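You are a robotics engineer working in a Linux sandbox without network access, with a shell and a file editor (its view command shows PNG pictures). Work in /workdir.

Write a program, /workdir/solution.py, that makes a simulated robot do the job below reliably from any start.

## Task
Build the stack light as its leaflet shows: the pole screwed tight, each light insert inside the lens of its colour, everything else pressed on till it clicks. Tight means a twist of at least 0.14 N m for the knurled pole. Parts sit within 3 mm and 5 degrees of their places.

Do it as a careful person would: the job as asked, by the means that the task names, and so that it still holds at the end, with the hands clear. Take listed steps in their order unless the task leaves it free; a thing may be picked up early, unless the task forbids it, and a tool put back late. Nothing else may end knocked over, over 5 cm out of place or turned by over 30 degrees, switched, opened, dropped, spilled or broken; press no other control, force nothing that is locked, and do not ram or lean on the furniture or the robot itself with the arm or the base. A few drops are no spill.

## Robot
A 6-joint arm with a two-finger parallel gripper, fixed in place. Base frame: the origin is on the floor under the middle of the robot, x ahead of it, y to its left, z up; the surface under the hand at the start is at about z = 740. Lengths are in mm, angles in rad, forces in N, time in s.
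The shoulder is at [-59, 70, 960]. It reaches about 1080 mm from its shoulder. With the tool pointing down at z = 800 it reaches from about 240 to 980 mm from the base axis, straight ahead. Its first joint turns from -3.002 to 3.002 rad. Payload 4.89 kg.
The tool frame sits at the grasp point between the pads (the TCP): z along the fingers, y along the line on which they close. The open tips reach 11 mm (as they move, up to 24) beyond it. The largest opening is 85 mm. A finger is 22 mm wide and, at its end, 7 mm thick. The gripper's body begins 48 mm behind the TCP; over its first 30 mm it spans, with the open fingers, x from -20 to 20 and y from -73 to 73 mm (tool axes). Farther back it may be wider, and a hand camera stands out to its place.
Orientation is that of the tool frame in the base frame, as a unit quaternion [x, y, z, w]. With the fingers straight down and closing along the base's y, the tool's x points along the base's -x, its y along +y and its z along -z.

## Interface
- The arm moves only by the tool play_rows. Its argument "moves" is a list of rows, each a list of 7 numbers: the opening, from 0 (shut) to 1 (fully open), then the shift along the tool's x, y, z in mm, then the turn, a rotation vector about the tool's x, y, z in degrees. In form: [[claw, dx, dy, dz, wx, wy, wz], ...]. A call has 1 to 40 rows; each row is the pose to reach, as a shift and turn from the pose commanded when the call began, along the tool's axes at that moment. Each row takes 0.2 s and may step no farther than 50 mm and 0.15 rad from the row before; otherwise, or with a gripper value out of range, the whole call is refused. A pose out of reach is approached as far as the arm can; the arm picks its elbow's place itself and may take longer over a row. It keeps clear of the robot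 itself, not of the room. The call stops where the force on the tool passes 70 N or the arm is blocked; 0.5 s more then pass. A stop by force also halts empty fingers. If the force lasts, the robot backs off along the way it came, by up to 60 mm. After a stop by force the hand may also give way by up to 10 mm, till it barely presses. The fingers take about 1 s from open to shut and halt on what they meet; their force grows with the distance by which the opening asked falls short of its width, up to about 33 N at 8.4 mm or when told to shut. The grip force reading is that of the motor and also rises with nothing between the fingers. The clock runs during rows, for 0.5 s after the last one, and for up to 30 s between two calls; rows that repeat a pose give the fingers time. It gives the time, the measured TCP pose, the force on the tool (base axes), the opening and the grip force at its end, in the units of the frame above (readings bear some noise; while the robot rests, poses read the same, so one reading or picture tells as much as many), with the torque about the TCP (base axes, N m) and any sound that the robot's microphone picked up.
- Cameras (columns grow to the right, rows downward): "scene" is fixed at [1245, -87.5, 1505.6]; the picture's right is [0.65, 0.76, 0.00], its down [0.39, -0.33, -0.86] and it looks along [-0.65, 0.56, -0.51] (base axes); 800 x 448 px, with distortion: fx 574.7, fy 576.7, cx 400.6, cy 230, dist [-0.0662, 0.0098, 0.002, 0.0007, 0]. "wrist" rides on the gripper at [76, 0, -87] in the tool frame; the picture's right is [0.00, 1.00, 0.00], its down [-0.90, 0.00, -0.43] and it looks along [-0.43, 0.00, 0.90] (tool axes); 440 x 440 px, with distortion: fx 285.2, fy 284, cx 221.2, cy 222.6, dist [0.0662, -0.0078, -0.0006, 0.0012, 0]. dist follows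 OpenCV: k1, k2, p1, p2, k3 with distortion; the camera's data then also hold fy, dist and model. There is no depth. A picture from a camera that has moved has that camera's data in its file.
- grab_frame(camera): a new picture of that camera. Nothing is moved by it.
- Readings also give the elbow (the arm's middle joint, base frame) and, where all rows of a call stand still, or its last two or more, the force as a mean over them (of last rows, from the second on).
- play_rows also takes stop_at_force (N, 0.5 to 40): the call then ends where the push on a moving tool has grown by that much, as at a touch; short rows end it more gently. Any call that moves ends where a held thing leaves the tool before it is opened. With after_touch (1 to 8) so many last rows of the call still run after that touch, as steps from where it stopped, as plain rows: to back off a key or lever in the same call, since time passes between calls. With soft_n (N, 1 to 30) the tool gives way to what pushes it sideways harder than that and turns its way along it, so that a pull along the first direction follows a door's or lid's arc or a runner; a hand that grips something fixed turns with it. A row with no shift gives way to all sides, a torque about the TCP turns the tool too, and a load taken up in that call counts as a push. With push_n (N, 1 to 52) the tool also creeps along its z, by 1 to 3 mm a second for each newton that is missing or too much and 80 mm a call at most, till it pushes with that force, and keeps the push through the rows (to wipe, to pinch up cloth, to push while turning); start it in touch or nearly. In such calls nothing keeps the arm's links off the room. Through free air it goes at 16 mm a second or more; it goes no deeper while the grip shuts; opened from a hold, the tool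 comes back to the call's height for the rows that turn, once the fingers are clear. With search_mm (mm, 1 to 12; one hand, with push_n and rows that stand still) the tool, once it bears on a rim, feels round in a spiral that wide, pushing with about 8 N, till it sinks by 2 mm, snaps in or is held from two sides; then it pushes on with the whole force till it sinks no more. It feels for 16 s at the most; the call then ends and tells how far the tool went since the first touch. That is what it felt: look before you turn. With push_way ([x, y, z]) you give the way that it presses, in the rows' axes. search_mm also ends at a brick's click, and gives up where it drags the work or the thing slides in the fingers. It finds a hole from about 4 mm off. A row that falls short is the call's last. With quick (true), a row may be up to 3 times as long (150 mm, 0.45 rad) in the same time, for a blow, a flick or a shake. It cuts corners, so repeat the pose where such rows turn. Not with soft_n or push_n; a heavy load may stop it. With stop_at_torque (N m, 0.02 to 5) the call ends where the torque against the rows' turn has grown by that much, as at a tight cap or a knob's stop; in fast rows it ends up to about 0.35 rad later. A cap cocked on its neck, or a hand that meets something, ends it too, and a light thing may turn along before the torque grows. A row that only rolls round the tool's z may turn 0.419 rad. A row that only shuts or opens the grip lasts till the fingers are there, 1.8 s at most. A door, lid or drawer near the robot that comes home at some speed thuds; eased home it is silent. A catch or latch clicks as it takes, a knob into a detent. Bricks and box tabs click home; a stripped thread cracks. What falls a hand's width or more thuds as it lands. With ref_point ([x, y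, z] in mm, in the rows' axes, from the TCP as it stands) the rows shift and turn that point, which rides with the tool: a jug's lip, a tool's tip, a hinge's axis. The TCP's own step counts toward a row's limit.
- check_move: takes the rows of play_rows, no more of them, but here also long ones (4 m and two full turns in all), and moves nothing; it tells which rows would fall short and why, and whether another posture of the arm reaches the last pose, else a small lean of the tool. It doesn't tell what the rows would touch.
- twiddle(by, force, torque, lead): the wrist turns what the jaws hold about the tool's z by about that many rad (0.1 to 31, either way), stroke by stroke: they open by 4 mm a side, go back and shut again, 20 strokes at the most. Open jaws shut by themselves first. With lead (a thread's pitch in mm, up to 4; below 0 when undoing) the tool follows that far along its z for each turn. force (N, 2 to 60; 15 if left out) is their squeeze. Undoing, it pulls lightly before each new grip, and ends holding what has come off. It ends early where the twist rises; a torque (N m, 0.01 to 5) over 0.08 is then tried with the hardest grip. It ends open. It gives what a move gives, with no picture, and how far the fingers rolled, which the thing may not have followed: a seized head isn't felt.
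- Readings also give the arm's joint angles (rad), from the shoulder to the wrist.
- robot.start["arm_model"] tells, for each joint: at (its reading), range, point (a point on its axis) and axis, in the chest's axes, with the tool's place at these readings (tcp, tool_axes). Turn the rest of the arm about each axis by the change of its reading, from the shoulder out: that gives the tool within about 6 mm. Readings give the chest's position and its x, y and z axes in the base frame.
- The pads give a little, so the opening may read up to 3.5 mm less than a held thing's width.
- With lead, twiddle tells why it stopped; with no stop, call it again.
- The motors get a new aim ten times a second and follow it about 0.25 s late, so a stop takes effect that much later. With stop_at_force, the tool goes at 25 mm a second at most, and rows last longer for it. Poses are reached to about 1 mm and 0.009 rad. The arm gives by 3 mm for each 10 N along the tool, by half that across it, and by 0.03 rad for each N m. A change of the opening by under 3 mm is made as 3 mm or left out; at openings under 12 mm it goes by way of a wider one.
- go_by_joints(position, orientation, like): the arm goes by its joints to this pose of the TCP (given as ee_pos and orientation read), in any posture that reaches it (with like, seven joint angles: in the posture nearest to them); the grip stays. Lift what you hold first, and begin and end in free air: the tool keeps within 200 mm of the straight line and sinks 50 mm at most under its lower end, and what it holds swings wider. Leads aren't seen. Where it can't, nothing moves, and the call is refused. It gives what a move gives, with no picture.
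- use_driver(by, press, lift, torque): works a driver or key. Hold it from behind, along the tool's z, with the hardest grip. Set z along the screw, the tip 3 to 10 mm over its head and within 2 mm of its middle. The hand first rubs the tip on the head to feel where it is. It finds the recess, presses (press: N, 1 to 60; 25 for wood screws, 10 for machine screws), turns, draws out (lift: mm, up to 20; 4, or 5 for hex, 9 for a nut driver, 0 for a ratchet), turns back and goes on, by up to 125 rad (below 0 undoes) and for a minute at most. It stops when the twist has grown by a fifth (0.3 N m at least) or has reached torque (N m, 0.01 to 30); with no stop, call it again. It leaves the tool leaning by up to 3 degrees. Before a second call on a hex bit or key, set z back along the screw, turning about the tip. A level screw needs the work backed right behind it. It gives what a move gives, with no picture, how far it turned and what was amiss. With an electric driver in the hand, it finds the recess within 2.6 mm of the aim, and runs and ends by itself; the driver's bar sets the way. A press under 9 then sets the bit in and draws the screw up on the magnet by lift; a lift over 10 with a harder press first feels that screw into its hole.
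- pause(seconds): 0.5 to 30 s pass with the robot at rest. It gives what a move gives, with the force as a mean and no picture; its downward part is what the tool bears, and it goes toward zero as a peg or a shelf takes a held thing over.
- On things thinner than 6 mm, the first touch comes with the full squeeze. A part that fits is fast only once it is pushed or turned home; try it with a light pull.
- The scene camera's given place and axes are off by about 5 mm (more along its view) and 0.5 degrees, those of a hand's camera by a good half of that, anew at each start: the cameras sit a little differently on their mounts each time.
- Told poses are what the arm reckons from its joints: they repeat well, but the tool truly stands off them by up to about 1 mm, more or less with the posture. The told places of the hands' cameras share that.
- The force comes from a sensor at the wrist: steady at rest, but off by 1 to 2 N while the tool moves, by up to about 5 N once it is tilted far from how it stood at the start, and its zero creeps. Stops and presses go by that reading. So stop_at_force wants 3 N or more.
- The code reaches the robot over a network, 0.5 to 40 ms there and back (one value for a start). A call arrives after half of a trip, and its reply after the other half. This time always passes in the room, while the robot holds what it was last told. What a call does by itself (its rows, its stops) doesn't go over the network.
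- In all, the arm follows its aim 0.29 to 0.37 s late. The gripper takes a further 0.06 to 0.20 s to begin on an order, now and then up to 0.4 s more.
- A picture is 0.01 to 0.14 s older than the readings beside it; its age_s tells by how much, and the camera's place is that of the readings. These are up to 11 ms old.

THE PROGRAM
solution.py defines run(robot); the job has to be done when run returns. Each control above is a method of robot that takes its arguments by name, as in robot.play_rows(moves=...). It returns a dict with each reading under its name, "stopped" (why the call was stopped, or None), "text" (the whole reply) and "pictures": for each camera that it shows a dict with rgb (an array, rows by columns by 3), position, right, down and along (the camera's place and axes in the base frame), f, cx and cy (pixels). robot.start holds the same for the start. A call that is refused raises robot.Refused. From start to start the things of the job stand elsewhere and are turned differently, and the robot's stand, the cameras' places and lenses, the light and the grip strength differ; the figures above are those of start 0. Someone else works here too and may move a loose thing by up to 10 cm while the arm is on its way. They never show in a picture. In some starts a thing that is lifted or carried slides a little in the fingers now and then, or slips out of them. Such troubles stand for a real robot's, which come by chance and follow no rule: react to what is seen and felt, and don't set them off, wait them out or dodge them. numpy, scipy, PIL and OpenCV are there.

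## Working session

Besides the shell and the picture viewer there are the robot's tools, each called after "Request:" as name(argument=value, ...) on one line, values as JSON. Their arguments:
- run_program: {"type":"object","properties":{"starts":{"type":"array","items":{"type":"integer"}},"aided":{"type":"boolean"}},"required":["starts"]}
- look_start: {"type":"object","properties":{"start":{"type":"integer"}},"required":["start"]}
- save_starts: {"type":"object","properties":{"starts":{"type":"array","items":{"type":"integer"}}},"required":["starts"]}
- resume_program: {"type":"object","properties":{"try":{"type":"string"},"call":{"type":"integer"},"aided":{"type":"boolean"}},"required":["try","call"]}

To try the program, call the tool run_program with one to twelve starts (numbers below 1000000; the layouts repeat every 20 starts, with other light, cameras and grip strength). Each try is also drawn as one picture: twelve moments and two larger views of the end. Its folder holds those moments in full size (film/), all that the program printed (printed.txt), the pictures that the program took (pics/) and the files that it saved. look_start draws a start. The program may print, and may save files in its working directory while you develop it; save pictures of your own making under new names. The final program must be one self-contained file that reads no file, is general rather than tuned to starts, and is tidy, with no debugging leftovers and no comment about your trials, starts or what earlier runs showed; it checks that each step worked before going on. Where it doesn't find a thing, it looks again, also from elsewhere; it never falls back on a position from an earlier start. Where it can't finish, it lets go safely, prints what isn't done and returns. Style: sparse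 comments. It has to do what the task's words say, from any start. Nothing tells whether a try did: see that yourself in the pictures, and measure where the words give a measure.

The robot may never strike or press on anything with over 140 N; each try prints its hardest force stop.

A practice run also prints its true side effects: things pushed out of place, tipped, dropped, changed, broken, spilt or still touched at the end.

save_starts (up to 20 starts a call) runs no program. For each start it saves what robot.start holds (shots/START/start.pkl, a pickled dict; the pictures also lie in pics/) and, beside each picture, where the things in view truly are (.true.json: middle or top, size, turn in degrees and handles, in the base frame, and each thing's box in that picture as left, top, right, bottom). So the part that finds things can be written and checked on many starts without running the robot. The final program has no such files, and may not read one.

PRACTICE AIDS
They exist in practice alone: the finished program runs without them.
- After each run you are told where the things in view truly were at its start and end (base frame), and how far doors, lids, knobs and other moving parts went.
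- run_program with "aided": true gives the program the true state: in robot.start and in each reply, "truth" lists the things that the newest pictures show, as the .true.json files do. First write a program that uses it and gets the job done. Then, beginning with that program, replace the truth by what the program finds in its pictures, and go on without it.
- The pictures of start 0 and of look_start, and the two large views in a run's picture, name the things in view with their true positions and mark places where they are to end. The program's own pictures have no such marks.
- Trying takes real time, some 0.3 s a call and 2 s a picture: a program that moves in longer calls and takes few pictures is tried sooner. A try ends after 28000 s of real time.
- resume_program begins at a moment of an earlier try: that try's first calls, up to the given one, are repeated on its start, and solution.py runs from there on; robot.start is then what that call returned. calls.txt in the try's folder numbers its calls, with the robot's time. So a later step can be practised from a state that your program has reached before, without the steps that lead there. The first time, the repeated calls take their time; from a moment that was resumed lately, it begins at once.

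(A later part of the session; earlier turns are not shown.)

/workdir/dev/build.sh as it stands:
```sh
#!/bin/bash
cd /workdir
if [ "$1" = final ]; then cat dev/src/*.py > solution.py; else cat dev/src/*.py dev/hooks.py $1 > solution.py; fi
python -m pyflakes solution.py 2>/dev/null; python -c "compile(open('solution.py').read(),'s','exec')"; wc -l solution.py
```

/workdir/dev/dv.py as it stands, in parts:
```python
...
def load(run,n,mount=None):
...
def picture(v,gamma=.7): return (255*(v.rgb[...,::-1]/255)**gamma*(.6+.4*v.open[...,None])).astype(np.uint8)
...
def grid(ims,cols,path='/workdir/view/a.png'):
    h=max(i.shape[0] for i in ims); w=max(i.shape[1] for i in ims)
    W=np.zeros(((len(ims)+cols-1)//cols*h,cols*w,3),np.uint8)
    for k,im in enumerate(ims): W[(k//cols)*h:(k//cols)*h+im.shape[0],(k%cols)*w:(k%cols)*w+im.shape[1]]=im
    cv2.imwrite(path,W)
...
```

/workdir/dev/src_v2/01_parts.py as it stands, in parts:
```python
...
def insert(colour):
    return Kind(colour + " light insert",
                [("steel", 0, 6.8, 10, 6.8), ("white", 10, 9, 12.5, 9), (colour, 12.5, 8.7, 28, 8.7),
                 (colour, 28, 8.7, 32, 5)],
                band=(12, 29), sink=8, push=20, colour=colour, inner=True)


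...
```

Request:
run_program(starts=[77,79,81,82,83,84], aided=true)

```text
start 77: the program ran to its end; ended at 1621 s after 849 calls; force stops 0; side effects: none; picture: runs/029_start77/film.png
truly, at the start (base frame, mm): knurled pole middle [618.0, 608.0, 754.0], turned -122.0 degrees; black terminal base middle [205.0, 585.0, 761.0], turned -40.0 degrees; green light insert middle [309.0, 515.0, 749.0], turned 121.0 degrees; green lens middle [511.0, 579.0, 766.0], turned 51.0 degrees; orange light insert middle [622.0, 713.0, 749.0], turned 170.0 degrees; orange lens middle [452.0, 700.0, 766.0], turned -127.0 degrees; red light insert middle [71.0, 628.0, 749.0], turned 113.0 degrees; red lens middle [306.0, 699.0, 766.0], turned -129.0 degrees; black top cover middle [171.0, 744.0, 748.0], turned -17.0 degrees; black thumb nut middle [62.0, 545.0, 747.0], turned -90.0 degrees
truly, at the end (base frame, mm): knurled pole middle [420.0, 575.0, 788.0], turned -63.0 degrees; black terminal base middle [420.0, 575.0, 825.0], turned -71.0 degrees; green lens middle [420.0, 575.0, 862.0], turned 116.0 degrees; orange lens middle [420.0, 575.0, 904.0], turned -128.0 degrees; red lens middle [420.0, 575.0, 946.0], turned 46.0 degrees; black top cover middle [420.0, 575.0, 971.0], turned -47.0 degrees
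DROP knurled pole [  4.  -2. 160.]
Trying again: the knurled pole slipped out of the fingers.
DROP terminal base [-29.   5. 150.]
Trying again: the terminal base slipped out of the fingers.
DROP green light insert [-17.  -8. 180.]
Trying again: the green light insert slipped out of the fingers.
DROP green lens [ 22.   6. 204.]
Trying again: the green lens slipped out of the fingers.
DROP orange light insert [  6.  -4. 223.]
Trying again: the orange light insert slipped out of the fingers.
Trying again: the fingers did not get the red light insert.
Trying again: the fingers did not get the red light insert.
Trying again: the fingers did not get the red light insert.
Trying again: the fingers did not get the red light insert.
Trying again: the fingers did not get the red light insert.
Trying again: the fingers did not get the red light insert.
Trying again: the fingers did not get the red light insert.
Trying again: the fingers did not get the red light insert.
DROP red light insert [-39.   6. 269.]
Trying again: the red light insert slipped out of the fingers.
DROP red lens [  0.  15. 290.]
Trying again: the red lens slipped out of the fingers.
calls 849 shots 113 time 1621.4 cpu 81

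start 79: the program ran to its end; ended at 1031 s after 532 calls; force stops 0; side effects: none; picture: runs/029_start79/film.png
truly, at the start (base frame, mm): knurled pole middle [243.0, 688.0, 754.0], turned 46.0 degrees; black terminal base middle [243.0, 597.0, 761.0], turned -23.0 degrees; green light insert middle [41.0, 650.0, 749.0], turned 41.0 degrees; green lens middle [584.0, 583.0, 766.0], turned 104.0 degrees; orange light insert middle [661.0, 676.0, 749.0], turned -149.0 degrees; orange lens middle [454.0, 440.0, 766.0], turned -100.0 degrees; red light insert middle [90.0, 569.0, 749.0], turned 164.0 degrees; red lens middle [486.0, 632.0, 766.0], turned -164.0 degrees; black top cover middle [213.0, 445.0, 748.0], turned 116.0 degrees
truly, at the end (base frame, mm): knurled pole middle [370.0, 625.0, 788.0], turned 19.0 degrees; black terminal base middle [370.0, 625.0, 825.0], turned 103.0 degrees; green lens middle [370.0, 625.0, 862.0], turned 120.0 degrees; orange lens middle [370.0, 625.0, 904.0], turned -85.0 degrees; red lens middle [370.0, 625.0, 947.0], turned -164.0 degrees; black top cover middle [370.0, 625.0, 971.0], turned 116.0 degrees
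DROP terminal base [ -7.   8. 140.]
Trying again: the terminal base slipped out of the fingers.
DROP orange light insert [ 31. -12. 230.]
Trying again: the orange light insert slipped out of the fingers.
DROP red light insert [ -7.  -2. 263.]
Trying again: the red light insert slipped out of the fingers.
calls 532 shots 68 time 1031.1 cpu 42

start 81: the program ran to its end; ended at 1175 s after 618 calls; force stops 0; side effects: none; picture: runs/029_start81/film.png
truly, at the start (base frame, mm): knurled pole middle [549.0, 677.0, 754.0], turned -150.0 degrees; black terminal base middle [463.0, 584.0, 761.0], turned 120.0 degrees; green light insert middle [201.0, 599.0, 749.0], turned 37.0 degrees; green lens middle [334.0, 506.0, 766.0], turned -149.0 degrees; orange light insert middle [536.0, 521.0, 749.0], turned 138.0 degrees; orange lens middle [466.0, 671.0, 766.0], turned 95.0 degrees; red light insert middle [219.0, 681.0, 749.0], turned 105.0 degrees; red lens middle [368.0, 756.0, 766.0], turned 143.0 degrees; black top cover middle [317.0, 432.0, 748.0], turned 8.0 degrees
truly, at the end (base frame, mm): knurled pole middle [370.0, 625.0, 788.0], turned -131.0 degrees; black terminal base middle [370.0, 625.0, 825.0], turned -2.0 degrees; green lens middle [370.0, 625.0, 862.0], turned -139.0 degrees; orange lens middle [370.0, 625.0, 904.0], turned 94.0 degrees; red lens middle [370.0, 625.0, 946.0], turned 149.0 degrees; black top cover middle [370.0, 625.0, 971.0], turned 5.0 degrees
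DROP knurled pole [  2.  -5. 117.]
Trying again: the knurled pole slipped out of the fingers.
DROP terminal base [ 15.  -5. 140.]
Trying again: the terminal base slipped out of the fingers.
DROP green lens [ -2.  -8. 199.]
Trying again: the green lens slipped out of the fingers.
DROP orange light insert [ 10.   2. 222.]
Trying again: the orange light insert slipped out of the fingers.
DROP red lens [ -5.   2. 290.]
Trying again: the red lens slipped out of the fingers.
DROP top cover [ -7.  -8. 291.]
Trying again: the top cover slipped out of the fingers.
calls 618 shots 72 time 1175.2 cpu 53

start 82: the program ran to its end; ended at 1494 s after 776 calls; force stops 0; side effects: none; picture: runs/029_start82/film.png
truly, at the start (base frame, mm): knurled pole middle [732.0, 458.0, 754.0], turned -172.0 degrees; black terminal base middle [319.0, 470.0, 761.0], turned 0.0 degrees; green light insert middle [347.0, 585.0, 749.0], turned 143.0 degrees; green lens middle [600.0, 648.0, 766.0], turned 135.0 degrees; orange light insert middle [669.0, 733.0, 749.0], turned 120.0 degrees; orange lens middle [486.0, 742.0, 766.0], turned 151.0 degrees; red light insert middle [172.0, 524.0, 749.0], turned -89.0 degrees; red lens middle [379.0, 731.0, 766.0], turned -87.0 degrees; black top cover middle [260.0, 617.0, 748.0], turned -39.0 degrees; brass cup holder middle [50.0, 620.0, 763.0], turned -90.0 degrees
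truly, at the end (base frame, mm): knurled pole middle [470.0, 625.0, 788.0], turned -25.0 degrees; black terminal base middle [470.0, 625.0, 825.0], turned -99.0 degrees; green lens middle [470.0, 625.0, 862.0], turned 82.0 degrees; orange lens middle [470.0, 625.0, 904.0], turned 156.0 degrees; red lens middle [470.0, 625.0, 947.0], turned -100.0 degrees; black top cover middle [470.0, 625.0, 971.0], turned -159.0 degrees
Trying again: the knurled pole slipped out of the fingers.
Trying again: the knurled pole slipped out of the fingers.
DROP terminal base [-20. -30. 147.]
Trying again: the terminal base slipped out of the fingers.
DROP green lens [ 14.  -2. 199.]
Trying again: the green lens slipped out of the fingers.
DROP orange light insert [ 27. -14. 232.]
Trying again: the orange light insert slipped out of the fingers.
DROP orange lens [  3.  -0. 239.]
Trying again: the orange lens slipped out of the fingers.
Trying again: the orange lens slipped out of the fingers.
DROP red light insert [-40. -15. 271.]
Trying again: the red light insert slipped out of the fingers.
DROP red lens [  2.   8. 290.]
Trying again: the red lens slipped out of the fingers.
DROP top cover [-35.   6. 303.]
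Trying again: the top cover slipped out of the fingers.
Trying again: the top cover slipped out of the fingers.
Trying again: the top cover slipped out of the fingers.
calls 776 shots 90 time 1494.0 cpu 62

start 83: the program ran to its end; ended at 1802 s after 962 calls; force stops 0; side effects: light cover on the floor; picture: runs/029_start83/film.png
truly, at the start (base frame, mm): knurled pole middle [491.0, 674.0, 754.0], turned -134.0 degrees; black terminal base middle [272.0, 715.0, 761.0], turned 154.0 degrees; green light insert middle [421.0, 694.0, 749.0], turned 92.0 degrees; green lens middle [607.0, 536.0, 766.0], turned 62.0 degrees; orange light insert middle [443.0, 471.0, 749.0], turned -150.0 degrees; orange lens middle [443.0, 593.0, 766.0], turned 16.0 degrees; red light insert middle [570.0, 748.0, 749.0], turned -29.0 degrees; red lens middle [137.0, 561.0, 766.0], turned -2.0 degrees; black top cover middle [36.0, 743.0, 748.0], turned -168.0 degrees
truly, at the end (base frame, mm): knurled pole middle [320.0, 575.0, 788.0], turned -15.0 degrees; black terminal base middle [320.0, 575.0, 825.0], turned -134.0 degrees; green lens middle [320.0, 575.0, 862.0], turned 73.0 degrees; orange lens middle [320.0, 575.0, 904.0], turned 16.0 degrees; red lens middle [320.0, 575.0, 946.0], turned -17.0 degrees
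DROP knurled pole [  5. -36. 128.]
Trying again: the knurled pole slipped out of the fingers.
Trying again: the knurled pole slipped out of the fingers.
DROP terminal base [  3.   8. 140.]
Trying again: the terminal base slipped out of the fingers.
Trying again: the green light insert slipped out of the fingers.
DROP green light insert [ -1.   7. 176.]
Trying again: the green light insert slipped out of the fingers.
DROP green lens [ -3.  -0. 197.]
Trying again: the green lens slipped out of the fingers.
DROP orange light insert [ -1.  -0. 219.]
Trying again: the orange light insert slipped out of the fingers.
Trying again: the red light insert slipped out of the fingers.
Trying again: the red light insert slipped out of the fingers.
DROP red light insert [ -1.   1. 261.]
Trying again: the red light insert slipped out of the fingers.
DROP red lens [-37.   1. 291.]
Trying again: the red lens slipped out of the fingers.
DROP top cover [ -1.   4. 291.]
Trying again: the top cover slipped out of the fingers.
Stopped: the top cover was not found. Not fitted: top cover.
calls 962 shots 136 time 1801.9 cpu 86

start 84: the program ran to its end; ended at 1326 s after 693 calls; force stops 0; side effects: none; picture: runs/029_start84/film.png
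truly, at the start (base frame, mm): knurled pole middle [279.0, 589.0, 754.0], turned 36.0 degrees; black terminal base middle [-50.0, 803.0, 761.0], turned -139.0 degrees; green light insert middle [375.0, 822.0, 749.0], turned -68.0 degrees; green lens middle [524.0, 527.0, 766.0], turned 31.0 degrees; orange light insert middle [155.0, 823.0, 749.0], turned -17.0 degrees; orange lens middle [283.0, 854.0, 766.0], turned -131.0 degrees; red light insert middle [177.0, 892.0, 749.0], turned -59.0 degrees; red lens middle [475.0, 661.0, 766.0], turned 15.0 degrees; black top cover middle [40.0, 811.0, 748.0], turned 44.0 degrees
truly, at the end (base frame, mm): knurled pole middle [270.0, 725.0, 788.0], turned 52.0 degrees; black terminal base middle [270.0, 725.0, 825.0], turned -173.0 degrees; green lens middle [270.0, 725.0, 862.0], turned 43.0 degrees; orange lens middle [270.0, 725.0, 904.0], turned -131.0 degrees; red lens middle [270.0, 725.0, 947.0], turned 34.0 degrees; black top cover middle [270.0, 725.0, 971.0], turned 29.0 degrees
DROP knurled pole [ -6.  -2. 113.]
Trying again: the knurled pole slipped out of the fingers.
DROP terminal base [ -5.   7. 158.]
Trying again: the terminal base slipped out of the fingers.
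DROP green light insert [ -4.   0. 176.]
Trying again: the green light insert slipped out of the fingers.
DROP green lens [  3.   2. 220.]
Trying again: the green lens slipped out of the fingers.
DROP orange light insert [  0.  -4. 218.]
Trying again: the orange light insert slipped out of the fingers.
DROP red light insert [-42. -16. 269.]
Trying again: the red light insert slipped out of the fingers.
DROP red lens [ -2.   3. 290.]
Trying again: the red lens slipped out of the fingers.
calls 693 shots 90 time 1326.2 cpu 55
```

```bash
cd /workdir; ls runs/029_start77 | head -20; grep -n "did not get\|DROP\|^pick\|^handle" runs/029_start77/log.txt | cut -c1-220 | tail -60
```

```text
calls.txt
film
film.png
log.txt
map.png
pics
printed.txt
shot001.pkl
shot002.pkl
shot003.pkl
shot004.pkl
shot005.pkl
shot006.pkl
shot007.pkl
shot008.pkl
shot009.pkl
shot010.pkl
shot011.pkl
shot012.pkl
shot013.pkl
783:handle orange light insert False
791:pick G(P[559.9 476.2 776.4] h0 t0.00 w17.4 c-0.6)
829:handle orange lens False
838:pick G(P[451.4 700.1 772.9] h15 t0.00 w45.4 c-0.7)
876:handle red light insert False
885:pick G(P[ 31.2 611.4 767.9] h-2 t0.30 w32 c8.8)
896:   pick raised Setback('the fingers did not get the red light insert')
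897:   handle raised Setback('the fingers did not get the red light insert')
898:handle red light insert False
906:pick G(P[ 30.9 596.3 768.5] h-260 t-0.57 w17.4 c15.2)
917:   pick raised Setback('the fingers did not get the red light insert')
918:   handle raised Setback('the fingers did not get the red light insert')
919:handle red light insert False
933:pick G(P[ 30.6 611.2 767.9] h-3 t0.30 w32 c3.5)
944:   pick raised Setback('the fingers did not get the red light insert')
945:   handle raised Setback('the fingers did not get the red light insert')
946:handle red light insert False
954:pick G(P[ 33.5 611.  767.8] h-2 t0.57 w32 c7.8)
965:   pick raised Setback('the fingers did not get the red light insert')
966:   handle raised Setback('the fingers did not get the red light insert')
967:handle red light insert False
976:pick G(P[ 30.6 610.9 767.9] h-185 t-0.30 w32 c4.2)
987:   pick raised Setback('the fingers did not get the red light insert')
988:   handle raised Setback('the fingers did not get the red light insert')
989:handle red light insert False
997:pick G(P[ 34.5 610.6 767.8] h-186 t-0.57 w32 c6.4)
1008:   pick raised Setback('the fingers did not get the red light insert')
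1009:   handle raised Setback('the fingers did not get the red light insert')
1010:handle red light insert False
1036:pick G(P[ 38.7 611.4 766.1] h0 t0.85 w32 c6.0)
1047:   pick raised Setback('the fingers did not get the red light insert')
1048:   handle raised Setback('the fingers did not get the red light insert')
1049:handle red light insert False
1057:pick G(P[ 30.9 594.7 767.9] h-259 t-0.68 w17.4 c5.6)
1068:   pick raised Setback('the fingers did not get the red light insert')
1069:   handle raised Setback('the fingers did not get the red light insert')
1070:handle red light insert False
1085:pick G(P[ 28.3 610.8 765.5] h-198 t0.00 w32 c6.8)
1107:handle red light insert False
1122:pick G(P[114.4 577.3 768.5] h74 t-0.57 w17.4 c1.6)
1145:handle red light insert False
1154:pick G(P[259.8 573.3 776.4] h-165 t0.00 w17.4 c-0.6)
1165:DROP red light insert [-39.   6. 269.] stack 6
1171:handle red light insert False
1198:pick G(P[465.6 752.1 765.5] h90 t0.00 w32 c5.4)
1220:handle red light insert False
1228:pick G(P[592.  508.4 766.4] h-31 t0.85 w17.4 c1.1)
1251:handle red light insert False
1259:pick G(P[579.6 515.2 776.4] h-195 t0.00 w17.4 c-0.6)
1297:handle red lens False
1306:pick G(P[305.1 698.8 772.9] h-165 t0.00 w45.4 c1.7)
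1317:DROP red lens [  0.  15. 290.] stack 7
1323:handle red lens False
1347:pick G(P[427.1 734.7 776.2] h-266 t0.30 w45.4 c2.6)
1369:handle red lens False
1378:pick G(P[282.3 658.  773. ] h-75 t-0.57 w45.4 c2.4)
1401:handle red lens False
1410:pick G(P[259.3 513.4 772.9] h75 t0.00 w45.4 c-0.7)
1448:handle top cover False
1457:pick G(P[170.  743.4 764.5] h60 t0.00 w46 c-0.3)
```

```bash
cd /workdir; sed -n 876,945p runs/029_start77/log.txt | cut -c1-260; cat dev/dv.py | head -40
```

```text
handle red light insert False
approach red light insert False
   #515 rows1  t 1013.3 p [419.3 574.7 983.9] F [ 0.2 -0.3 -0. ] M [0.05, 0.05, 0.01] w 46.3 0.2  
   #516 rows12  t 1016.4 p [ 41.2 609.2 960.6] F [-0.6  0.4  0.4] M [-0.05, -0.07, 0.05] w 46.3 0.0  
   #517 rows5  t 1018.1 p [ 41.  608.3 842.7] F [-0.8  0.6  0.7] M [-0.11, -0.13, 0.08] w 46.3 0.0  
look red light insert
   #519 shot 69
  = look <red light insert side [ 29.6 611.5 749. ] h-92 err [-0.4 -0.5  0. ] tilt 90>  [0.2s]
  = approach (G(P[ 31.2 611.4 767.9] h-2 t0.30 w32 c8.8), P[175.2 594.  767.5] h-15 t0.00, side)  [1.1s]
pick G(P[ 31.2 611.4 767.9] h-2 t0.30 w32 c8.8)
   #520 rows4  t 1021.1 p [ 39.6 611.2 823.4] F [-0.4  1.   0.6] M [-0.15, -0.06, 0.06] w 46.3 0.0  
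   #521 rows14 {'stop_at_force': 5} t 1023.8 p [ 33.9 612.1 786.9] F [0.  0.4 1.3] M [-0.05, -0.05, 0.03] w 46.3 0.3 stopped in row 11: the force on the tool changed by as much as was ask {'stopped in row 11': "the force on the tool changed by as much as was a
      miss [ 2.7  0.7 19. ] [ 0.2  0.1 -0.2]
   #522 rows6  t 1025.7 p [ 42.6 610.8 842. ] F [-0.7  0.3  0. ] M [-0.05, -0.06, 0.01] w 46.3 0.0  
find red light insert
   #523 rows6  t 1027.6 p [ -2.3 602.7 985. ] F [-0.1 -0.7  0.2] M [0.09, 0.0, 0.02] w 46.3 0.0  
look red light insert
   #525 shot 70
  = look <red lens up [306.7 701.2 766. ] h0 err [0.7 2.2 0. ] tilt 0> <red light insert side [ 28.1 610.6 749. ] h-85 err [-0.9 -1.4  0. ] tilt 90>  [0.2s]
  = find   [0.3s]
   pick raised Setback('the fingers did not get the red light insert')
   handle raised Setback('the fingers did not get the red light insert')
handle red light insert False
approach red light insert False
   #526 rows1  t 1030.9 p [ -2.2 602.7 984.7] F [ 0.  -0.4 -0.1] M [0.05, 0.03, 0.03] w 31.2 0.0  
   #527 rows17  t 1035.0 p [ 39.5 577.1 840.5] F [-3.2  0.6  0.4] M [-0.09, -0.38, -0.16] w 31.2 0.0  
look red light insert
   #529 shot 71
  = look <red light insert side [ 28.3 610.7 749. ] h-95 err [-0.7 -1.3  0. ] tilt 90>  [0.2s]
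  = approach (G(P[ 30.9 596.3 768.5] h-260 t-0.57 w17.4 c15.2), P[240.3 568.5 770.6] h-165 t1.00, up)  [1.0s]
pick G(P[ 30.9 596.3 768.5] h-260 t-0.57 w17.4 c15.2)
   #530 rows4  t 1037.8 p [ 34.4 580.9 822.6] F [-3.2  0.6  1. ] M [-0.14, -0.36, -0.17] w 31.2 0.0  
   #531 rows14 {'stop_at_force': 5} t 1041.1 p [ 30.9 594.7 774.9] F [-3.4  0.3  0.2] M [0.0, -0.4, -0.2] w 31.2 0.1 stopped in row 14: the force on the tool changed by as much as was ask {'stopped in row 14': "the force on the tool changed by as much as was a
      miss [ 0.  -1.6  6.4] [-0.4  0.2  0.1]
   #532 rows7  t 1043.1 p [ 34.5 575.2 840.3] F [-3.5  1.1 -0.2] M [-0.09, -0.36, -0.22] w 31.2 0.0  
find red light insert
   #533 rows10  t 1045.9 p [ 35.5 578.8 985.5] F [0.2 0.2 0.1] M [-0.04, 0.03, 0.0] w 31.2 0.0  
look red light insert
   #535 shot 72
  = look <top cover up [169.9 745.2 748.5] h0 err [-1.1  1.2  0.5] tilt 0> <red light insert side [ 28.5 611.1 749. ] h-94 err [-0.5 -0.9  0. ] tilt 90>  [0.4s]
  = find   [0.4s]
   pick raised Setback('the fingers did not get the red light insert')
   handle raised Setback('the fingers did not get the red light insert')
handle red light insert False
approach red light insert False
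   #536 rows1  t 1049.1 p [ 35.6 579.  985.3] F [ 0.1  0.1 -0.1] M [0.0, 0.06, 0.01] w 46.3 0.1  
   #537 rows14  t 1052.6 p [ 61.  608.7 838.4] F [-1.6  1.   0.7] M [-0.16, -0.21, 0.14] w 46.3 0.1  
look red light insert
   #539 shot 73
  = look <red light insert side [ 29.7 611.2 749. ] h-96 err [ 0.7 -0.8  0. ] tilt 90>  [0.5s]
   #540 rows1  t 1055.3 p [ 61.  608.6 838.5] F [-1.6  1.   0.7] M [-0.15, -0.19, 0.14] w 46.3 0.2  
   #541 rows20  t 1060.0 p [ 45.8 607.8 838.3] F [-0.5  0.4  0. ] M [-0.07, -0.04, 0.06] w 46.3 0.1  
   #542 rows8  t 1062.3 p [ 43.1 609.6 841.9] F [-0.6  0.8  0.1] M [-0.12, -0.08, 0.05] w 46.3 0.1  
look red light insert
   #544 shot 74
  = look <red light insert side [ 28.9 611.3 749. ] h-93 err [-0.1 -0.7  0. ] tilt 90>  [0.3s]
  = approach (G(P[ 30.6 611.2 767.9] h-3 t0.30 w32 c3.5), P[114.8 632.6 767.5] h0 t0.00, side)  [2.2s]
pick G(P[ 30.6 611.2 767.9] h-3 t0.30 w32 c3.5)
   #545 rows2  t 1065.0 p [ 38.1 610.5 823.8] F [-0.6  0.5  0.2] M [-0.07, -0.07, 0.06] w 46.3 0.0  
   #546 rows14 {'stop_at_force': 5} t 1067.7 p [ 34.1 611.6 787.7] F [-0.9  0.7  0.8] M [-0.13, -0.13, 0.07] w 46.3 0.1 stopped in row 11: the force on the tool changed by as much as was ask {'stopped in row 11': "the force on the tool changed by as much as wa
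      miss [ 3.5  0.4 19.8] [ 0.2 -0.  -0.1]
   #547 rows6  t 1069.5 p [ 41.3 609.6 842.1] F [-0.8  0.9 -0.1] M [-0.14, -0.11, 0.04] w 46.3 0.1  
find red light insert
   #548 rows6  t 1071.4 p [ -2.4 603.6 985.4] F [0.7 0.5 0. ] M [-0.08, 0.13, 0.02] w 46.3 0.0  
look red light insert
   #550 shot 75
  = look <red lens up [306.9 701.4 766. ] h0 err [0.9 2.4 0. ] tilt 0> <red light insert side [ 29.1 611.2 749. ] h-94 err [ 0.1 -0.8  0. ] tilt 90>  [0.2s]
  = find   [0.3s]
   pick raised Setback('the fingers did not get the red light insert')
   handle raised Setback('the fingers did not get the red light insert')
import glob,pickle,time,sys
for f in sorted(glob.glob('/workdir/dev/src/*.py')): exec(compile(open(f).read(),f,'exec'))
np.set_printoptions(suppress=True, precision=2, linewidth=200)
K={k.name:k for k in STEPS}; K['foot']=FOOT
def load(run,n,mount=None):
    d=glob.glob(f'/workdir/runs/{run:03d}_*')[0] if isinstance(run,int) else run
    s=pickle.load(open(f'{d}/shot{n:03d}.pkl','rb')); v=View(s['pic'])
    if s['cam']=='wrist':
        v.tool=Pose(s['p'],v.axes@CAMERA_AXES.T); m=s['mount'] if mount is None else mount
        v=Eye.placed(v,m).without([v.tool.world(q) for q in hand_solids(s['opening'])],3)
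    v.s=s; v.loose={K[k]:Part(K[k],*x) for k,x in s['loose'].items()}
    v.held=Part(K[s['held'][0]],*s['held'][1:]) if s['held'] else None
    v.foot=Part(FOOT,*s['foot']) if s['foot'] else None
    return v
def picture(v,gamma=.7): return (255*(v.rgb[...,::-1]/255)**gamma*(.6+.4*v.open[...,None])).astype(np.uint8)
def overlay(v,parts,zoom=4,pad=12,size=None,gamma=.7,im=None):
    uv=np.vstack([v.project(p.world(p.kind.hull)) for p in parts]); c=(uv.min(0)+uv.max(0))/2; h=int(np.ptp(uv,axis=0).max()/2+pad)
    if size: zoom=size/(2*h)
    M=np.array([[zoom,0,zoom*(h-c[0])],[0,zoom,zoom*(h-c[1])]]); n=size or int(2*h*zoom)
    im=cv2.warpAffine(picture(v,gamma) if im is None else im,M,(n,n),flags=cv2.INTER_CUBIC)
    for p in parts:
        P=model_edges(v,p)[0]
        for q in v.project(p.world(P))@M[:,:2].T+M[:,2]: cv2.circle(im,(int(q[0]*8),int(q[1]*8)),8,(255,0,255),-1,cv2.LINE_AA,3)
    return im
def classes(v): return (np.dstack([v.shows['table'],v.shows['metal'],v.shows['black']])*255).astype(np.uint8)
def grid(ims,cols,path='/workdir/view/a.png'):
    h=max(i.shape[0] for i in ims); w=max(i.shape[1] for i in ims)
    W=np.zeros(((len(ims)+cols-1)//cols*h,cols*w,3),np.uint8)
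    for k,im in enumerate(ims): W[(k//cols)*h:(k//cols)*h+im.shape[0],(k%cols)*w:(k%cols)*w+im.shape[1]]=im
    cv2.imwrite(path,W)
def world(run,upto=None,first=3):
    """bench and planner as they were at shot upto"""
    d=glob.glob(f'/workdir/runs/{run:03d}_*')[0] if isinstance(run,int) else run
    n=upto or len(glob.glob(d+'/shot*.pkl')); last=load(d,n)
    B=Bench(last.foot,last.s['leaflet'])
    for k in range(first,n+1):
        v=load(d,k,last.s['mount'])
        if v.s['cam']!='wrist' or v.held: continue
        nx=load(d,min(max(k+1,14),n)); B.loose=nx.loose; B.stack=[]
        for kind in STEPS[:v.s['stack']]: B.stack.append(B.seat(kind))
```

```bash
cd /workdir; python - <<'E'
import sys; sys.path.insert(0,'dev')
from dv import *
ims=[]
for n in (69,70,71,72,73,74):
    v=load('/workdir/runs/029_start77',n); ims.append(picture(v))
grid(ims,3)
E
```

```text
(no output)
```

View /workdir/view/a.png

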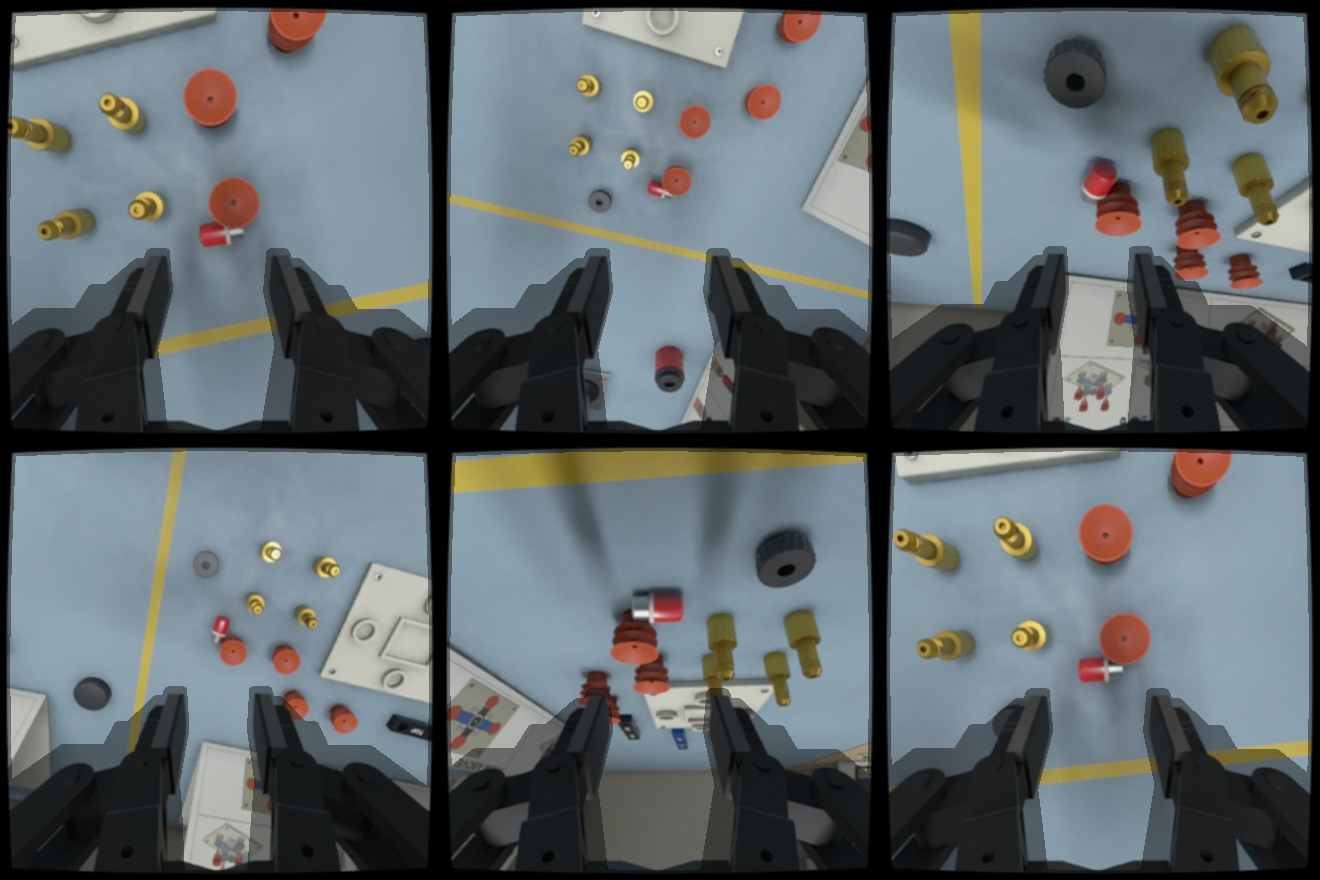

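```bash
cd /workdir; dev/build.sh final; awk 'length>120' solution.py | wc -l; grep -n "open(\|pickle\|truth\|_log\|import " solution.py; cp solution.py dev/final_v2.py
```

```text
1701 solution.py
0
5:import collections
6:import contextlib
7:import copy
8:import itertools
9:from dataclasses import dataclass, replace
11:import cv2
12:import numpy as np
13:from scipy import ndimage
14:from scipy.optimize import least_squares
15:from scipy.spatial.transform import Rotation
```

Request:
run_program(starts=[124,125,126,127,128,129,130,131,132,133,134,135])

```text
start 124: the program ran to its end; ended at 728 s after 357 calls; force stops 0; side effects: none; picture: runs/030_start124/film.png
truly, at the start (base frame, mm): knurled pole middle [279.0, 589.0, 754.0], turned 36.0 degrees; black terminal base middle [-50.0, 803.0, 761.0], turned -139.0 degrees; green light insert middle [375.0, 822.0, 749.0], turned -68.0 degrees; green lens middle [524.0, 527.0, 766.0], turned 31.0 degrees; orange light insert middle [155.0, 823.0, 749.0], turned -17.0 degrees; orange lens middle [283.0, 854.0, 766.0], turned -131.0 degrees; red light insert middle [177.0, 892.0, 749.0], turned -59.0 degrees; red lens middle [475.0, 661.0, 766.0], turned 15.0 degrees; black top cover middle [40.0, 811.0, 748.0], turned 44.0 degrees; black thumb nut middle [-88.0, 695.0, 747.0], turned -90.0 degrees; brass cup holder middle [-150.0, 665.0, 763.0], turned -90.0 degrees; brass cup holder middle [-150.0, 720.0, 763.0], turned -90.0 degrees; red suction cup middle [-140.0, 775.0, 755.0], turned -90.0 degrees
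truly, at the end (base frame, mm): knurled pole middle [270.0, 725.0, 788.0], turned 90.0 degrees; black terminal base middle [270.0, 725.0, 825.0], turned -169.0 degrees; green lens middle [270.0, 725.0, 862.0], turned 61.0 degrees; orange lens middle [270.0, 725.0, 904.0], turned -131.0 degrees; red lens middle [270.0, 725.0, 946.0], turned 30.0 degrees; black top cover middle [270.0, 725.0, 971.0], turned 29.0 degrees

start 125: the program ran to its end; ended at 910 s after 450 calls; force stops 0; side effects: none; picture: runs/030_start125/film.png
truly, at the start (base frame, mm): knurled pole middle [674.0, 701.0, 754.0], turned 87.0 degrees; black terminal base middle [370.0, 689.0, 761.0], turned -59.0 degrees; green light insert middle [302.0, 547.0, 749.0], turned -131.0 degrees; green lens middle [515.0, 532.0, 766.0], turned 118.0 degrees; orange light insert middle [436.0, 614.0, 749.0], turned 57.0 degrees; orange lens middle [238.0, 595.0, 766.0], turned 103.0 degrees; red light insert middle [80.0, 740.0, 749.0], turned -12.0 degrees; red lens middle [342.0, 477.0, 766.0], turned -16.0 degrees; black top cover middle [190.0, 695.0, 748.0], turned 170.0 degrees; black thumb nut middle [12.0, 545.0, 747.0], turned -90.0 degrees; brass cup holder middle [-50.0, 515.0, 763.0], turned -90.0 degrees; brass cup holder middle [-50.0, 570.0, 763.0], turned -90.0 degrees; red suction cup middle [-40.0, 625.0, 755.0], turned -90.0 degrees; brass cup holder middle [-110.0, 515.0, 763.0], turned -90.0 degrees; brass cup holder middle [-110.0, 570.0, 763.0], turned -90.0 degrees; red suction cup middle [-105.0, 625.0, 755.0], turned -90.0 degrees
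truly, at the end (base frame, mm): knurled pole middle [370.0, 575.0, 788.0], turned -18.0 degrees; black terminal base middle [370.0, 575.0, 825.0], turned -60.0 degrees; green lens middle [370.0, 575.0, 862.0], turned 134.0 degrees; orange lens middle [370.0, 575.0, 904.0], turned 88.0 degrees; red lens middle [370.0, 575.0, 947.0], turned -17.0 degrees; black top cover middle [370.0, 575.0, 971.0], turned 153.0 degrees

start 126: the program ran to its end; ended at 760 s after 363 calls; force stops 0; side effects: none; picture: runs/030_start126/film.png
truly, at the start (base frame, mm): knurled pole middle [580.0, 718.0, 754.0], turned 162.0 degrees; black terminal base middle [230.0, 537.0, 761.0], turned -106.0 degrees; green light insert middle [222.0, 731.0, 749.0], turned -24.0 degrees; green lens middle [434.0, 760.0, 766.0], turned -16.0 degrees; orange light insert middle [606.0, 617.0, 749.0], turned 149.0 degrees; orange lens middle [173.0, 619.0, 766.0], turned -45.0 degrees; red light insert middle [297.0, 529.0, 749.0], turned 103.0 degrees; red lens middle [465.0, 630.0, 766.0], turned 180.0 degrees; black top cover middle [92.0, 653.0, 748.0], turned -132.0 degrees; black thumb nut middle [-38.0, 595.0, 747.0], turned -90.0 degrees; brass cup holder middle [-100.0, 565.0, 763.0], turned -90.0 degrees; brass cup holder middle [-100.0, 620.0, 763.0], turned -90.0 degrees; brass cup holder middle [-160.0, 565.0, 763.0], turned -90.0 degrees; red suction cup middle [-90.0, 675.0, 755.0], turned -90.0 degrees; brass cup holder middle [-160.0, 620.0, 763.0], turned -90.0 degrees; red suction cup middle [-155.0, 675.0, 755.0], turned -90.0 degrees
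truly, at the end (base frame, mm): knurled pole middle [320.0, 625.0, 788.0], turned -49.0 degrees; black terminal base middle [320.0, 625.0, 825.0], turned -106.0 degrees; green lens middle [320.0, 625.0, 862.0], turned -16.0 degrees; orange lens middle [320.0, 625.0, 904.0], turned -60.0 degrees; red lens middle [320.0, 625.0, 946.0], turned -165.0 degrees; black top cover middle [320.0, 625.0, 971.0], turned -147.0 degrees

start 127: the program ran to its end; ended at 983 s after 515 calls; force stops 0; side effects: none; picture: runs/030_start127/film.png
truly, at the start (base frame, mm): knurled pole middle [171.0, 758.0, 754.0], turned -22.0 degrees; black terminal base middle [336.0, 859.0, 761.0], turned -57.0 degrees; green light insert middle [82.0, 787.0, 749.0], turned -57.0 degrees; green lens middle [622.0, 693.0, 766.0], turned -68.0 degrees; orange light insert middle [636.0, 853.0, 749.0], turned -39.0 degrees; orange lens middle [254.0, 814.0, 766.0], turned 174.0 degrees; red light insert middle [4.0, 650.0, 749.0], turned 12.0 degrees; red lens middle [436.0, 811.0, 766.0], turned 61.0 degrees; black top cover middle [149.0, 585.0, 748.0], turned -64.0 degrees; black thumb nut middle [-38.0, 695.0, 747.0], turned -90.0 degrees; brass cup holder middle [-100.0, 665.0, 763.0], turned -90.0 degrees; brass cup holder middle [-160.0, 665.0, 763.0], turned -90.0 degrees; brass cup holder middle [-100.0, 720.0, 763.0], turned -90.0 degrees
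truly, at the end (base frame, mm): knurled pole middle [320.0, 725.0, 788.0], turned -37.0 degrees; black terminal base middle [320.0, 725.0, 825.0], turned -57.0 degrees; green lens middle [320.0, 725.0, 862.0], turned -53.0 degrees; orange lens middle [320.0, 725.0, 904.0], turned 175.0 degrees; red lens middle [320.0, 725.0, 947.0], turned -68.0 degrees; black top cover middle [320.0, 725.0, 971.0], turned -80.0 degrees
Trying again: the knurled pole slipped out of the fingers.
Trying again: the orange light insert slipped out of the fingers.
Trying again: the red light insert slipped out of the fingers.
Trying again: the red lens slipped out of the fingers.
Trying again: the red lens slipped out of the fingers.

start 128: the program ran to its end; ended at 770 s after 376 calls; force stops 0; side effects: none; picture: runs/030_start128/film.png
truly, at the start (base frame, mm): knurled pole middle [455.0, 552.0, 754.0], turned -30.0 degrees; black terminal base middle [40.0, 787.0, 761.0], turned -111.0 degrees; green light insert middle [359.0, 544.0, 749.0], turned -175.0 degrees; green lens middle [533.0, 800.0, 766.0], turned -86.0 degrees; orange light insert middle [363.0, 788.0, 749.0], turned -57.0 degrees; orange lens middle [461.0, 764.0, 766.0], turned 137.0 degrees; red light insert middle [263.0, 712.0, 749.0], turned 89.0 degrees; red lens middle [287.0, 823.0, 766.0], turned 60.0 degrees; black top cover middle [180.0, 742.0, 748.0], turned -144.0 degrees; brass cup holder middle [-50.0, 615.0, 763.0], turned -90.0 degrees; black thumb nut middle [12.0, 645.0, 747.0], turned -90.0 degrees; brass cup holder middle [-110.0, 615.0, 763.0], turned -90.0 degrees; brass cup holder middle [-50.0, 670.0, 763.0], turned -90.0 degrees; brass cup holder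 middle [-110.0, 670.0, 763.0], turned -90.0 degrees; red suction cup middle [-40.0, 725.0, 755.0], turned -90.0 degrees; red suction cup middle [-105.0, 725.0, 755.0], turned -90.0 degrees
truly, at the end (base frame, mm): knurled pole middle [370.0, 675.0, 788.0], turned 7.0 degrees; black terminal base middle [370.0, 675.0, 825.0], turned -142.0 degrees; green lens middle [370.0, 675.0, 862.0], turned -132.0 degrees; orange lens middle [370.0, 675.0, 904.0], turned 137.0 degrees; red lens middle [370.0, 675.0, 946.0], turned 45.0 degrees; black top cover middle [370.0, 675.0, 971.0], turned -159.0 degrees

start 129: the program ran to its end; ended at 764 s after 379 calls; force stops 0; side effects: none; picture: runs/030_start129/film.png
truly, at the start (base frame, mm): knurled pole middle [505.0, 646.0, 754.0], turned 171.0 degrees; black terminal base middle [295.0, 485.0, 761.0], turned -24.0 degrees; green light insert middle [405.0, 731.0, 749.0], turned -139.0 degrees; green lens middle [385.0, 433.0, 766.0], turned 27.0 degrees; orange light insert middle [709.0, 471.0, 749.0], turned -141.0 degrees; orange lens middle [606.0, 516.0, 766.0], turned -22.0 degrees; red light insert middle [793.0, 379.0, 749.0], turned 108.0 degrees; red lens middle [365.0, 531.0, 766.0], turned 17.0 degrees; black top cover middle [241.0, 594.0, 748.0], turned -122.0 degrees; black thumb nut middle [217.0, 766.0, 747.0], turned -135.0 degrees; brass cup holder middle [152.0, 788.0, 763.0], turned -135.0 degrees; brass cup holder middle [191.0, 827.0, 763.0], turned -135.0 degrees; brass cup holder middle [109.0, 831.0, 763.0], turned -135.0 degrees; red suction cup middle [237.0, 859.0, 755.0], turned -135.0 degrees; brass cup holder middle [148.0, 870.0, 763.0], turned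 -135.0 degrees
truly, at the end (base frame, mm): knurled pole middle [491.0, 534.0, 788.0], turned 157.0 degrees; black terminal base middle [491.0, 534.0, 825.0], turned -36.0 degrees; green lens middle [491.0, 534.0, 862.0], turned 27.0 degrees; orange lens middle [491.0, 534.0, 904.0], turned -22.0 degrees; red lens middle [491.0, 534.0, 947.0], turned 2.0 degrees; black top cover middle [491.0, 534.0, 971.0], turned -137.0 degrees
Trying again: the terminal base slipped out of the fingers.

start 130: the program ran to its end; ended at 857 s after 432 calls; force stops 0; side effects: none; picture: runs/030_start130/film.png
truly, at the start (base frame, mm): knurled pole middle [456.0, 578.0, 754.0], turned 164.0 degrees; black terminal base middle [209.0, 664.0, 761.0], turned 145.0 degrees; green light insert middle [197.0, 775.0, 749.0], turned 170.0 degrees; green lens middle [262.0, 754.0, 766.0], turned 68.0 degrees; orange light insert middle [406.0, 497.0, 749.0], turned 143.0 degrees; orange lens middle [436.0, 824.0, 766.0], turned 174.0 degrees; red light insert middle [494.0, 749.0, 749.0], turned 5.0 degrees; red lens middle [448.0, 692.0, 766.0], turned 151.0 degrees; black top cover middle [64.0, 709.0, 748.0], turned 164.0 degrees
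truly, at the end (base frame, mm): knurled pole middle [320.0, 675.0, 788.0], turned -168.0 degrees; black terminal base middle [320.0, 675.0, 825.0], turned 130.0 degrees; green lens middle [320.0, 675.0, 862.0], turned 68.0 degrees; orange lens middle [320.0, 675.0, 904.0], turned 126.0 degrees; red light insert middle [358.0, 705.0, 755.0], turned 166.0 degrees; red lens middle [448.0, 692.0, 766.0], turned 151.0 degrees; black top cover middle [64.0, 709.0, 748.0], turned 164.0 degrees
Trying again: the orange light insert slipped out of the fingers.
Trying again: the red light insert slipped out of the fingers.
Stopped: the red light insert was not found. Not fitted: red light insert, red lens, top cover.

start 131: the program ran to its end; ended at 812 s after 401 calls; force stops 0; side effects: none; picture: runs/030_start131/film.png
truly, at the start (base frame, mm): knurled pole middle [722.0, -628.0, 754.0], turned -77.0 degrees; black terminal base middle [563.0, -114.0, 761.0], turned 165.0 degrees; green light insert middle [359.0, -71.0, 749.0], turned 19.0 degrees; green lens middle [559.0, -416.0, 766.0], turned -131.0 degrees; orange light insert middle [675.0, -338.0, 749.0], turned -60.0 degrees; orange lens middle [708.0, -132.0, 766.0], turned 17.0 degrees; red light insert middle [649.0, -164.0, 749.0], turned -82.0 degrees; red lens middle [659.0, -540.0, 766.0], turned 60.0 degrees; black top cover middle [605.0, -37.0, 748.0], turned 18.0 degrees; black thumb nut middle [545.0, 38.0, 747.0], turned 180.0 degrees; red suction cup middle [625.0, 90.0, 755.0], turned 180.0 degrees; brass cup holder middle [570.0, 100.0, 763.0], turned -180.0 degrees; brass cup holder middle [515.0, 100.0, 763.0], turned -180.0 degrees; stack light leaflet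 middle [858.0, -283.0, 873.0], turned -88.0 degrees; red suction cup middle [625.0, 155.0, 755.0], turned 180.0 degrees; brass cup holder middle [570.0, 160.0, 763.0], turned -180.0 degrees
truly, at the end (base frame, mm): knurled pole middle [575.0, -320.0, 788.0], turned -117.0 degrees; black terminal base middle [575.0, -320.0, 825.0], turned 150.0 degrees; green lens middle [575.0, -320.0, 862.0], turned -131.0 degrees; orange lens middle [575.0, -320.0, 904.0], turned 3.0 degrees; red lens middle [575.0, -320.0, 946.0], turned 61.0 degrees; black top cover middle [575.0, -320.0, 971.0], turned -10.0 degrees
Trying again: the green light insert slipped out of the fingers.

start 132: the program ran to its end; ended at 756 s after 390 calls; force stops 0; side effects: none; picture: runs/030_start132/film.png
truly, at the start (base frame, mm): knurled pole middle [380.0, 538.0, 754.0], turned 16.0 degrees; black terminal base middle [388.0, 694.0, 761.0], turned 157.0 degrees; green light insert middle [217.0, 884.0, 749.0], turned 140.0 degrees; green lens middle [605.0, 633.0, 766.0], turned -91.0 degrees; orange light insert middle [592.0, 550.0, 749.0], turned -146.0 degrees; orange lens middle [212.0, 673.0, 766.0], turned 110.0 degrees; red light insert middle [345.0, 619.0, 749.0], turned -111.0 degrees; red lens middle [587.0, 725.0, 766.0], turned -91.0 degrees; black top cover middle [303.0, 500.0, 748.0], turned -100.0 degrees; black thumb nut middle [112.0, 645.0, 747.0], turned -90.0 degrees; brass cup holder middle [50.0, 615.0, 763.0], turned -90.0 degrees; brass cup holder middle [50.0, 670.0, 763.0], turned -90.0 degrees; brass cup holder middle [-10.0, 615.0, 763.0], turned -90.0 degrees; red suction cup middle [60.0, 725.0, 755.0], turned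 -90.0 degrees; brass cup holder middle [-10.0, 670.0, 763.0], turned -90.0 degrees; red suction cup middle [-5.0, 725.0, 755.0], turned -90.0 degrees
truly, at the end (base frame, mm): knurled pole middle [470.0, 675.0, 788.0], turned 0.0 degrees; black terminal base middle [470.0, 675.0, 825.0], turned 157.0 degrees; green lens middle [470.0, 675.0, 862.0], turned -76.0 degrees; orange lens middle [470.0, 675.0, 904.0], turned 95.0 degrees; red lens middle [470.0, 675.0, 946.0], turned -91.0 degrees; black top cover middle [470.0, 675.0, 971.0], turned -100.0 degrees
Trying again: the fingers did not get the knurled pole.
Trying again: there is no clear way.
Trying again: there is no clear way.

start 133: the program ran to its end; ended at 828 s after 403 calls; force stops 0; side effects: none; picture: runs/030_start133/film.png
truly, at the start (base frame, mm): knurled pole middle [401.0, 824.0, 754.0], turned -93.0 degrees; black terminal base middle [171.0, 789.0, 761.0], turned -125.0 degrees; green light insert middle [259.0, 739.0, 749.0], turned 160.0 degrees; green lens middle [480.0, 647.0, 766.0], turned -145.0 degrees; orange light insert middle [501.0, 828.0, 749.0], turned 12.0 degrees; orange lens middle [62.0, 921.0, 766.0], turned 143.0 degrees; red light insert middle [137.0, 546.0, 749.0], turned -76.0 degrees; red lens middle [653.0, 751.0, 766.0], turned 28.0 degrees; black top cover middle [303.0, 608.0, 748.0], turned -91.0 degrees
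truly, at the end (base frame, mm): knurled pole middle [370.0, 725.0, 788.0], turned -10.0 degrees; black terminal base middle [370.0, 725.0, 825.0], turned -141.0 degrees; green lens middle [370.0, 725.0, 862.0], turned -130.0 degrees; orange lens middle [370.0, 725.0, 904.0], turned 112.0 degrees; red lens middle [370.0, 725.0, 947.0], turned 44.0 degrees; black top cover middle [370.0, 725.0, 971.0], turned -91.0 degrees

start 134: the program ran to its end; ended at 940 s after 479 calls; force stops 0; side effects: none; picture: runs/030_start134/film.png
truly, at the start (base frame, mm): knurled pole middle [223.0, 596.0, 754.0], turned 79.0 degrees; black terminal base middle [354.0, 761.0, 761.0], turned -87.0 degrees; green light insert middle [283.0, 822.0, 749.0], turned -148.0 degrees; green lens middle [506.0, 733.0, 766.0], turned -175.0 degrees; orange light insert middle [376.0, 576.0, 749.0], turned 129.0 degrees; orange lens middle [39.0, 733.0, 766.0], turned 40.0 degrees; red light insert middle [85.0, 662.0, 749.0], turned -26.0 degrees; red lens middle [621.0, 691.0, 766.0], turned 30.0 degrees; black top cover middle [191.0, 715.0, 748.0], turned -147.0 degrees
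truly, at the end (base frame, mm): knurled pole middle [320.0, 675.0, 788.0], turned -2.0 degrees; black terminal base middle [320.0, 675.0, 825.0], turned -86.0 degrees; green lens middle [320.0, 675.0, 862.0], turned -160.0 degrees; orange lens middle [320.0, 675.0, 904.0], turned 9.0 degrees; red lens middle [320.0, 675.0, 946.0], turned 39.0 degrees; black top cover middle [320.0, 675.0, 971.0], turned 143.0 degrees
Trying again: the fingers did not get the terminal base.
Trying again: the green light insert slipped out of the fingers.
Trying again: the place for the red light insert is no longer free.
Trying again: the top cover slipped out of the fingers.

start 135: the program ran to its end; ended at 885 s after 442 calls; force stops 0; side effects: none; picture: runs/030_start135/film.png
truly, at the start (base frame, mm): knurled pole middle [442.0, 526.0, 754.0], turned -150.0 degrees; black terminal base middle [37.0, 499.0, 761.0], turned 155.0 degrees; green light insert middle [347.0, 447.0, 749.0], turned 146.0 degrees; green lens middle [413.0, 625.0, 766.0], turned 119.0 degrees; orange light insert middle [167.0, 499.0, 749.0], turned -42.0 degrees; orange lens middle [117.0, 580.0, 766.0], turned -9.0 degrees; red light insert middle [232.0, 664.0, 749.0], turned 107.0 degrees; red lens middle [549.0, 711.0, 766.0], turned -100.0 degrees; black top cover middle [50.0, 696.0, 748.0], turned -37.0 degrees; brass cup holder middle [-150.0, 515.0, 763.0], turned -90.0 degrees; brass cup holder middle [-210.0, 515.0, 763.0], turned -90.0 degrees; brass cup holder middle [-150.0, 570.0, 763.0], turned -90.0 degrees; brass cup holder middle [-210.0, 570.0, 763.0], turned -90.0 degrees; black thumb nut middle [-88.0, 545.0, 747.0], turned -90.0 degrees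; red suction cup middle [-140.0, 625.0, 755.0], turned -90.0 degrees; red suction cup middle [-205.0, 625.0, 755.0], turned -90.0 degrees
truly, at the end (base frame, mm): knurled pole middle [270.0, 575.0, 788.0], turned -161.0 degrees; black terminal base middle [270.0, 575.0, 825.0], turned 141.0 degrees; green lens middle [270.0, 575.0, 862.0], turned 119.0 degrees; orange lens middle [270.0, 575.0, 904.0], turned -24.0 degrees; red lens middle [270.0, 575.0, 946.0], turned -38.0 degrees; black top cover middle [270.0, 575.0, 971.0], turned -52.0 degrees
Trying again: the red light insert slipped out of the fingers.
Trying again: the red lens slipped out of the fingers.
Trying again: the top cover has shifted in the fingers.
```

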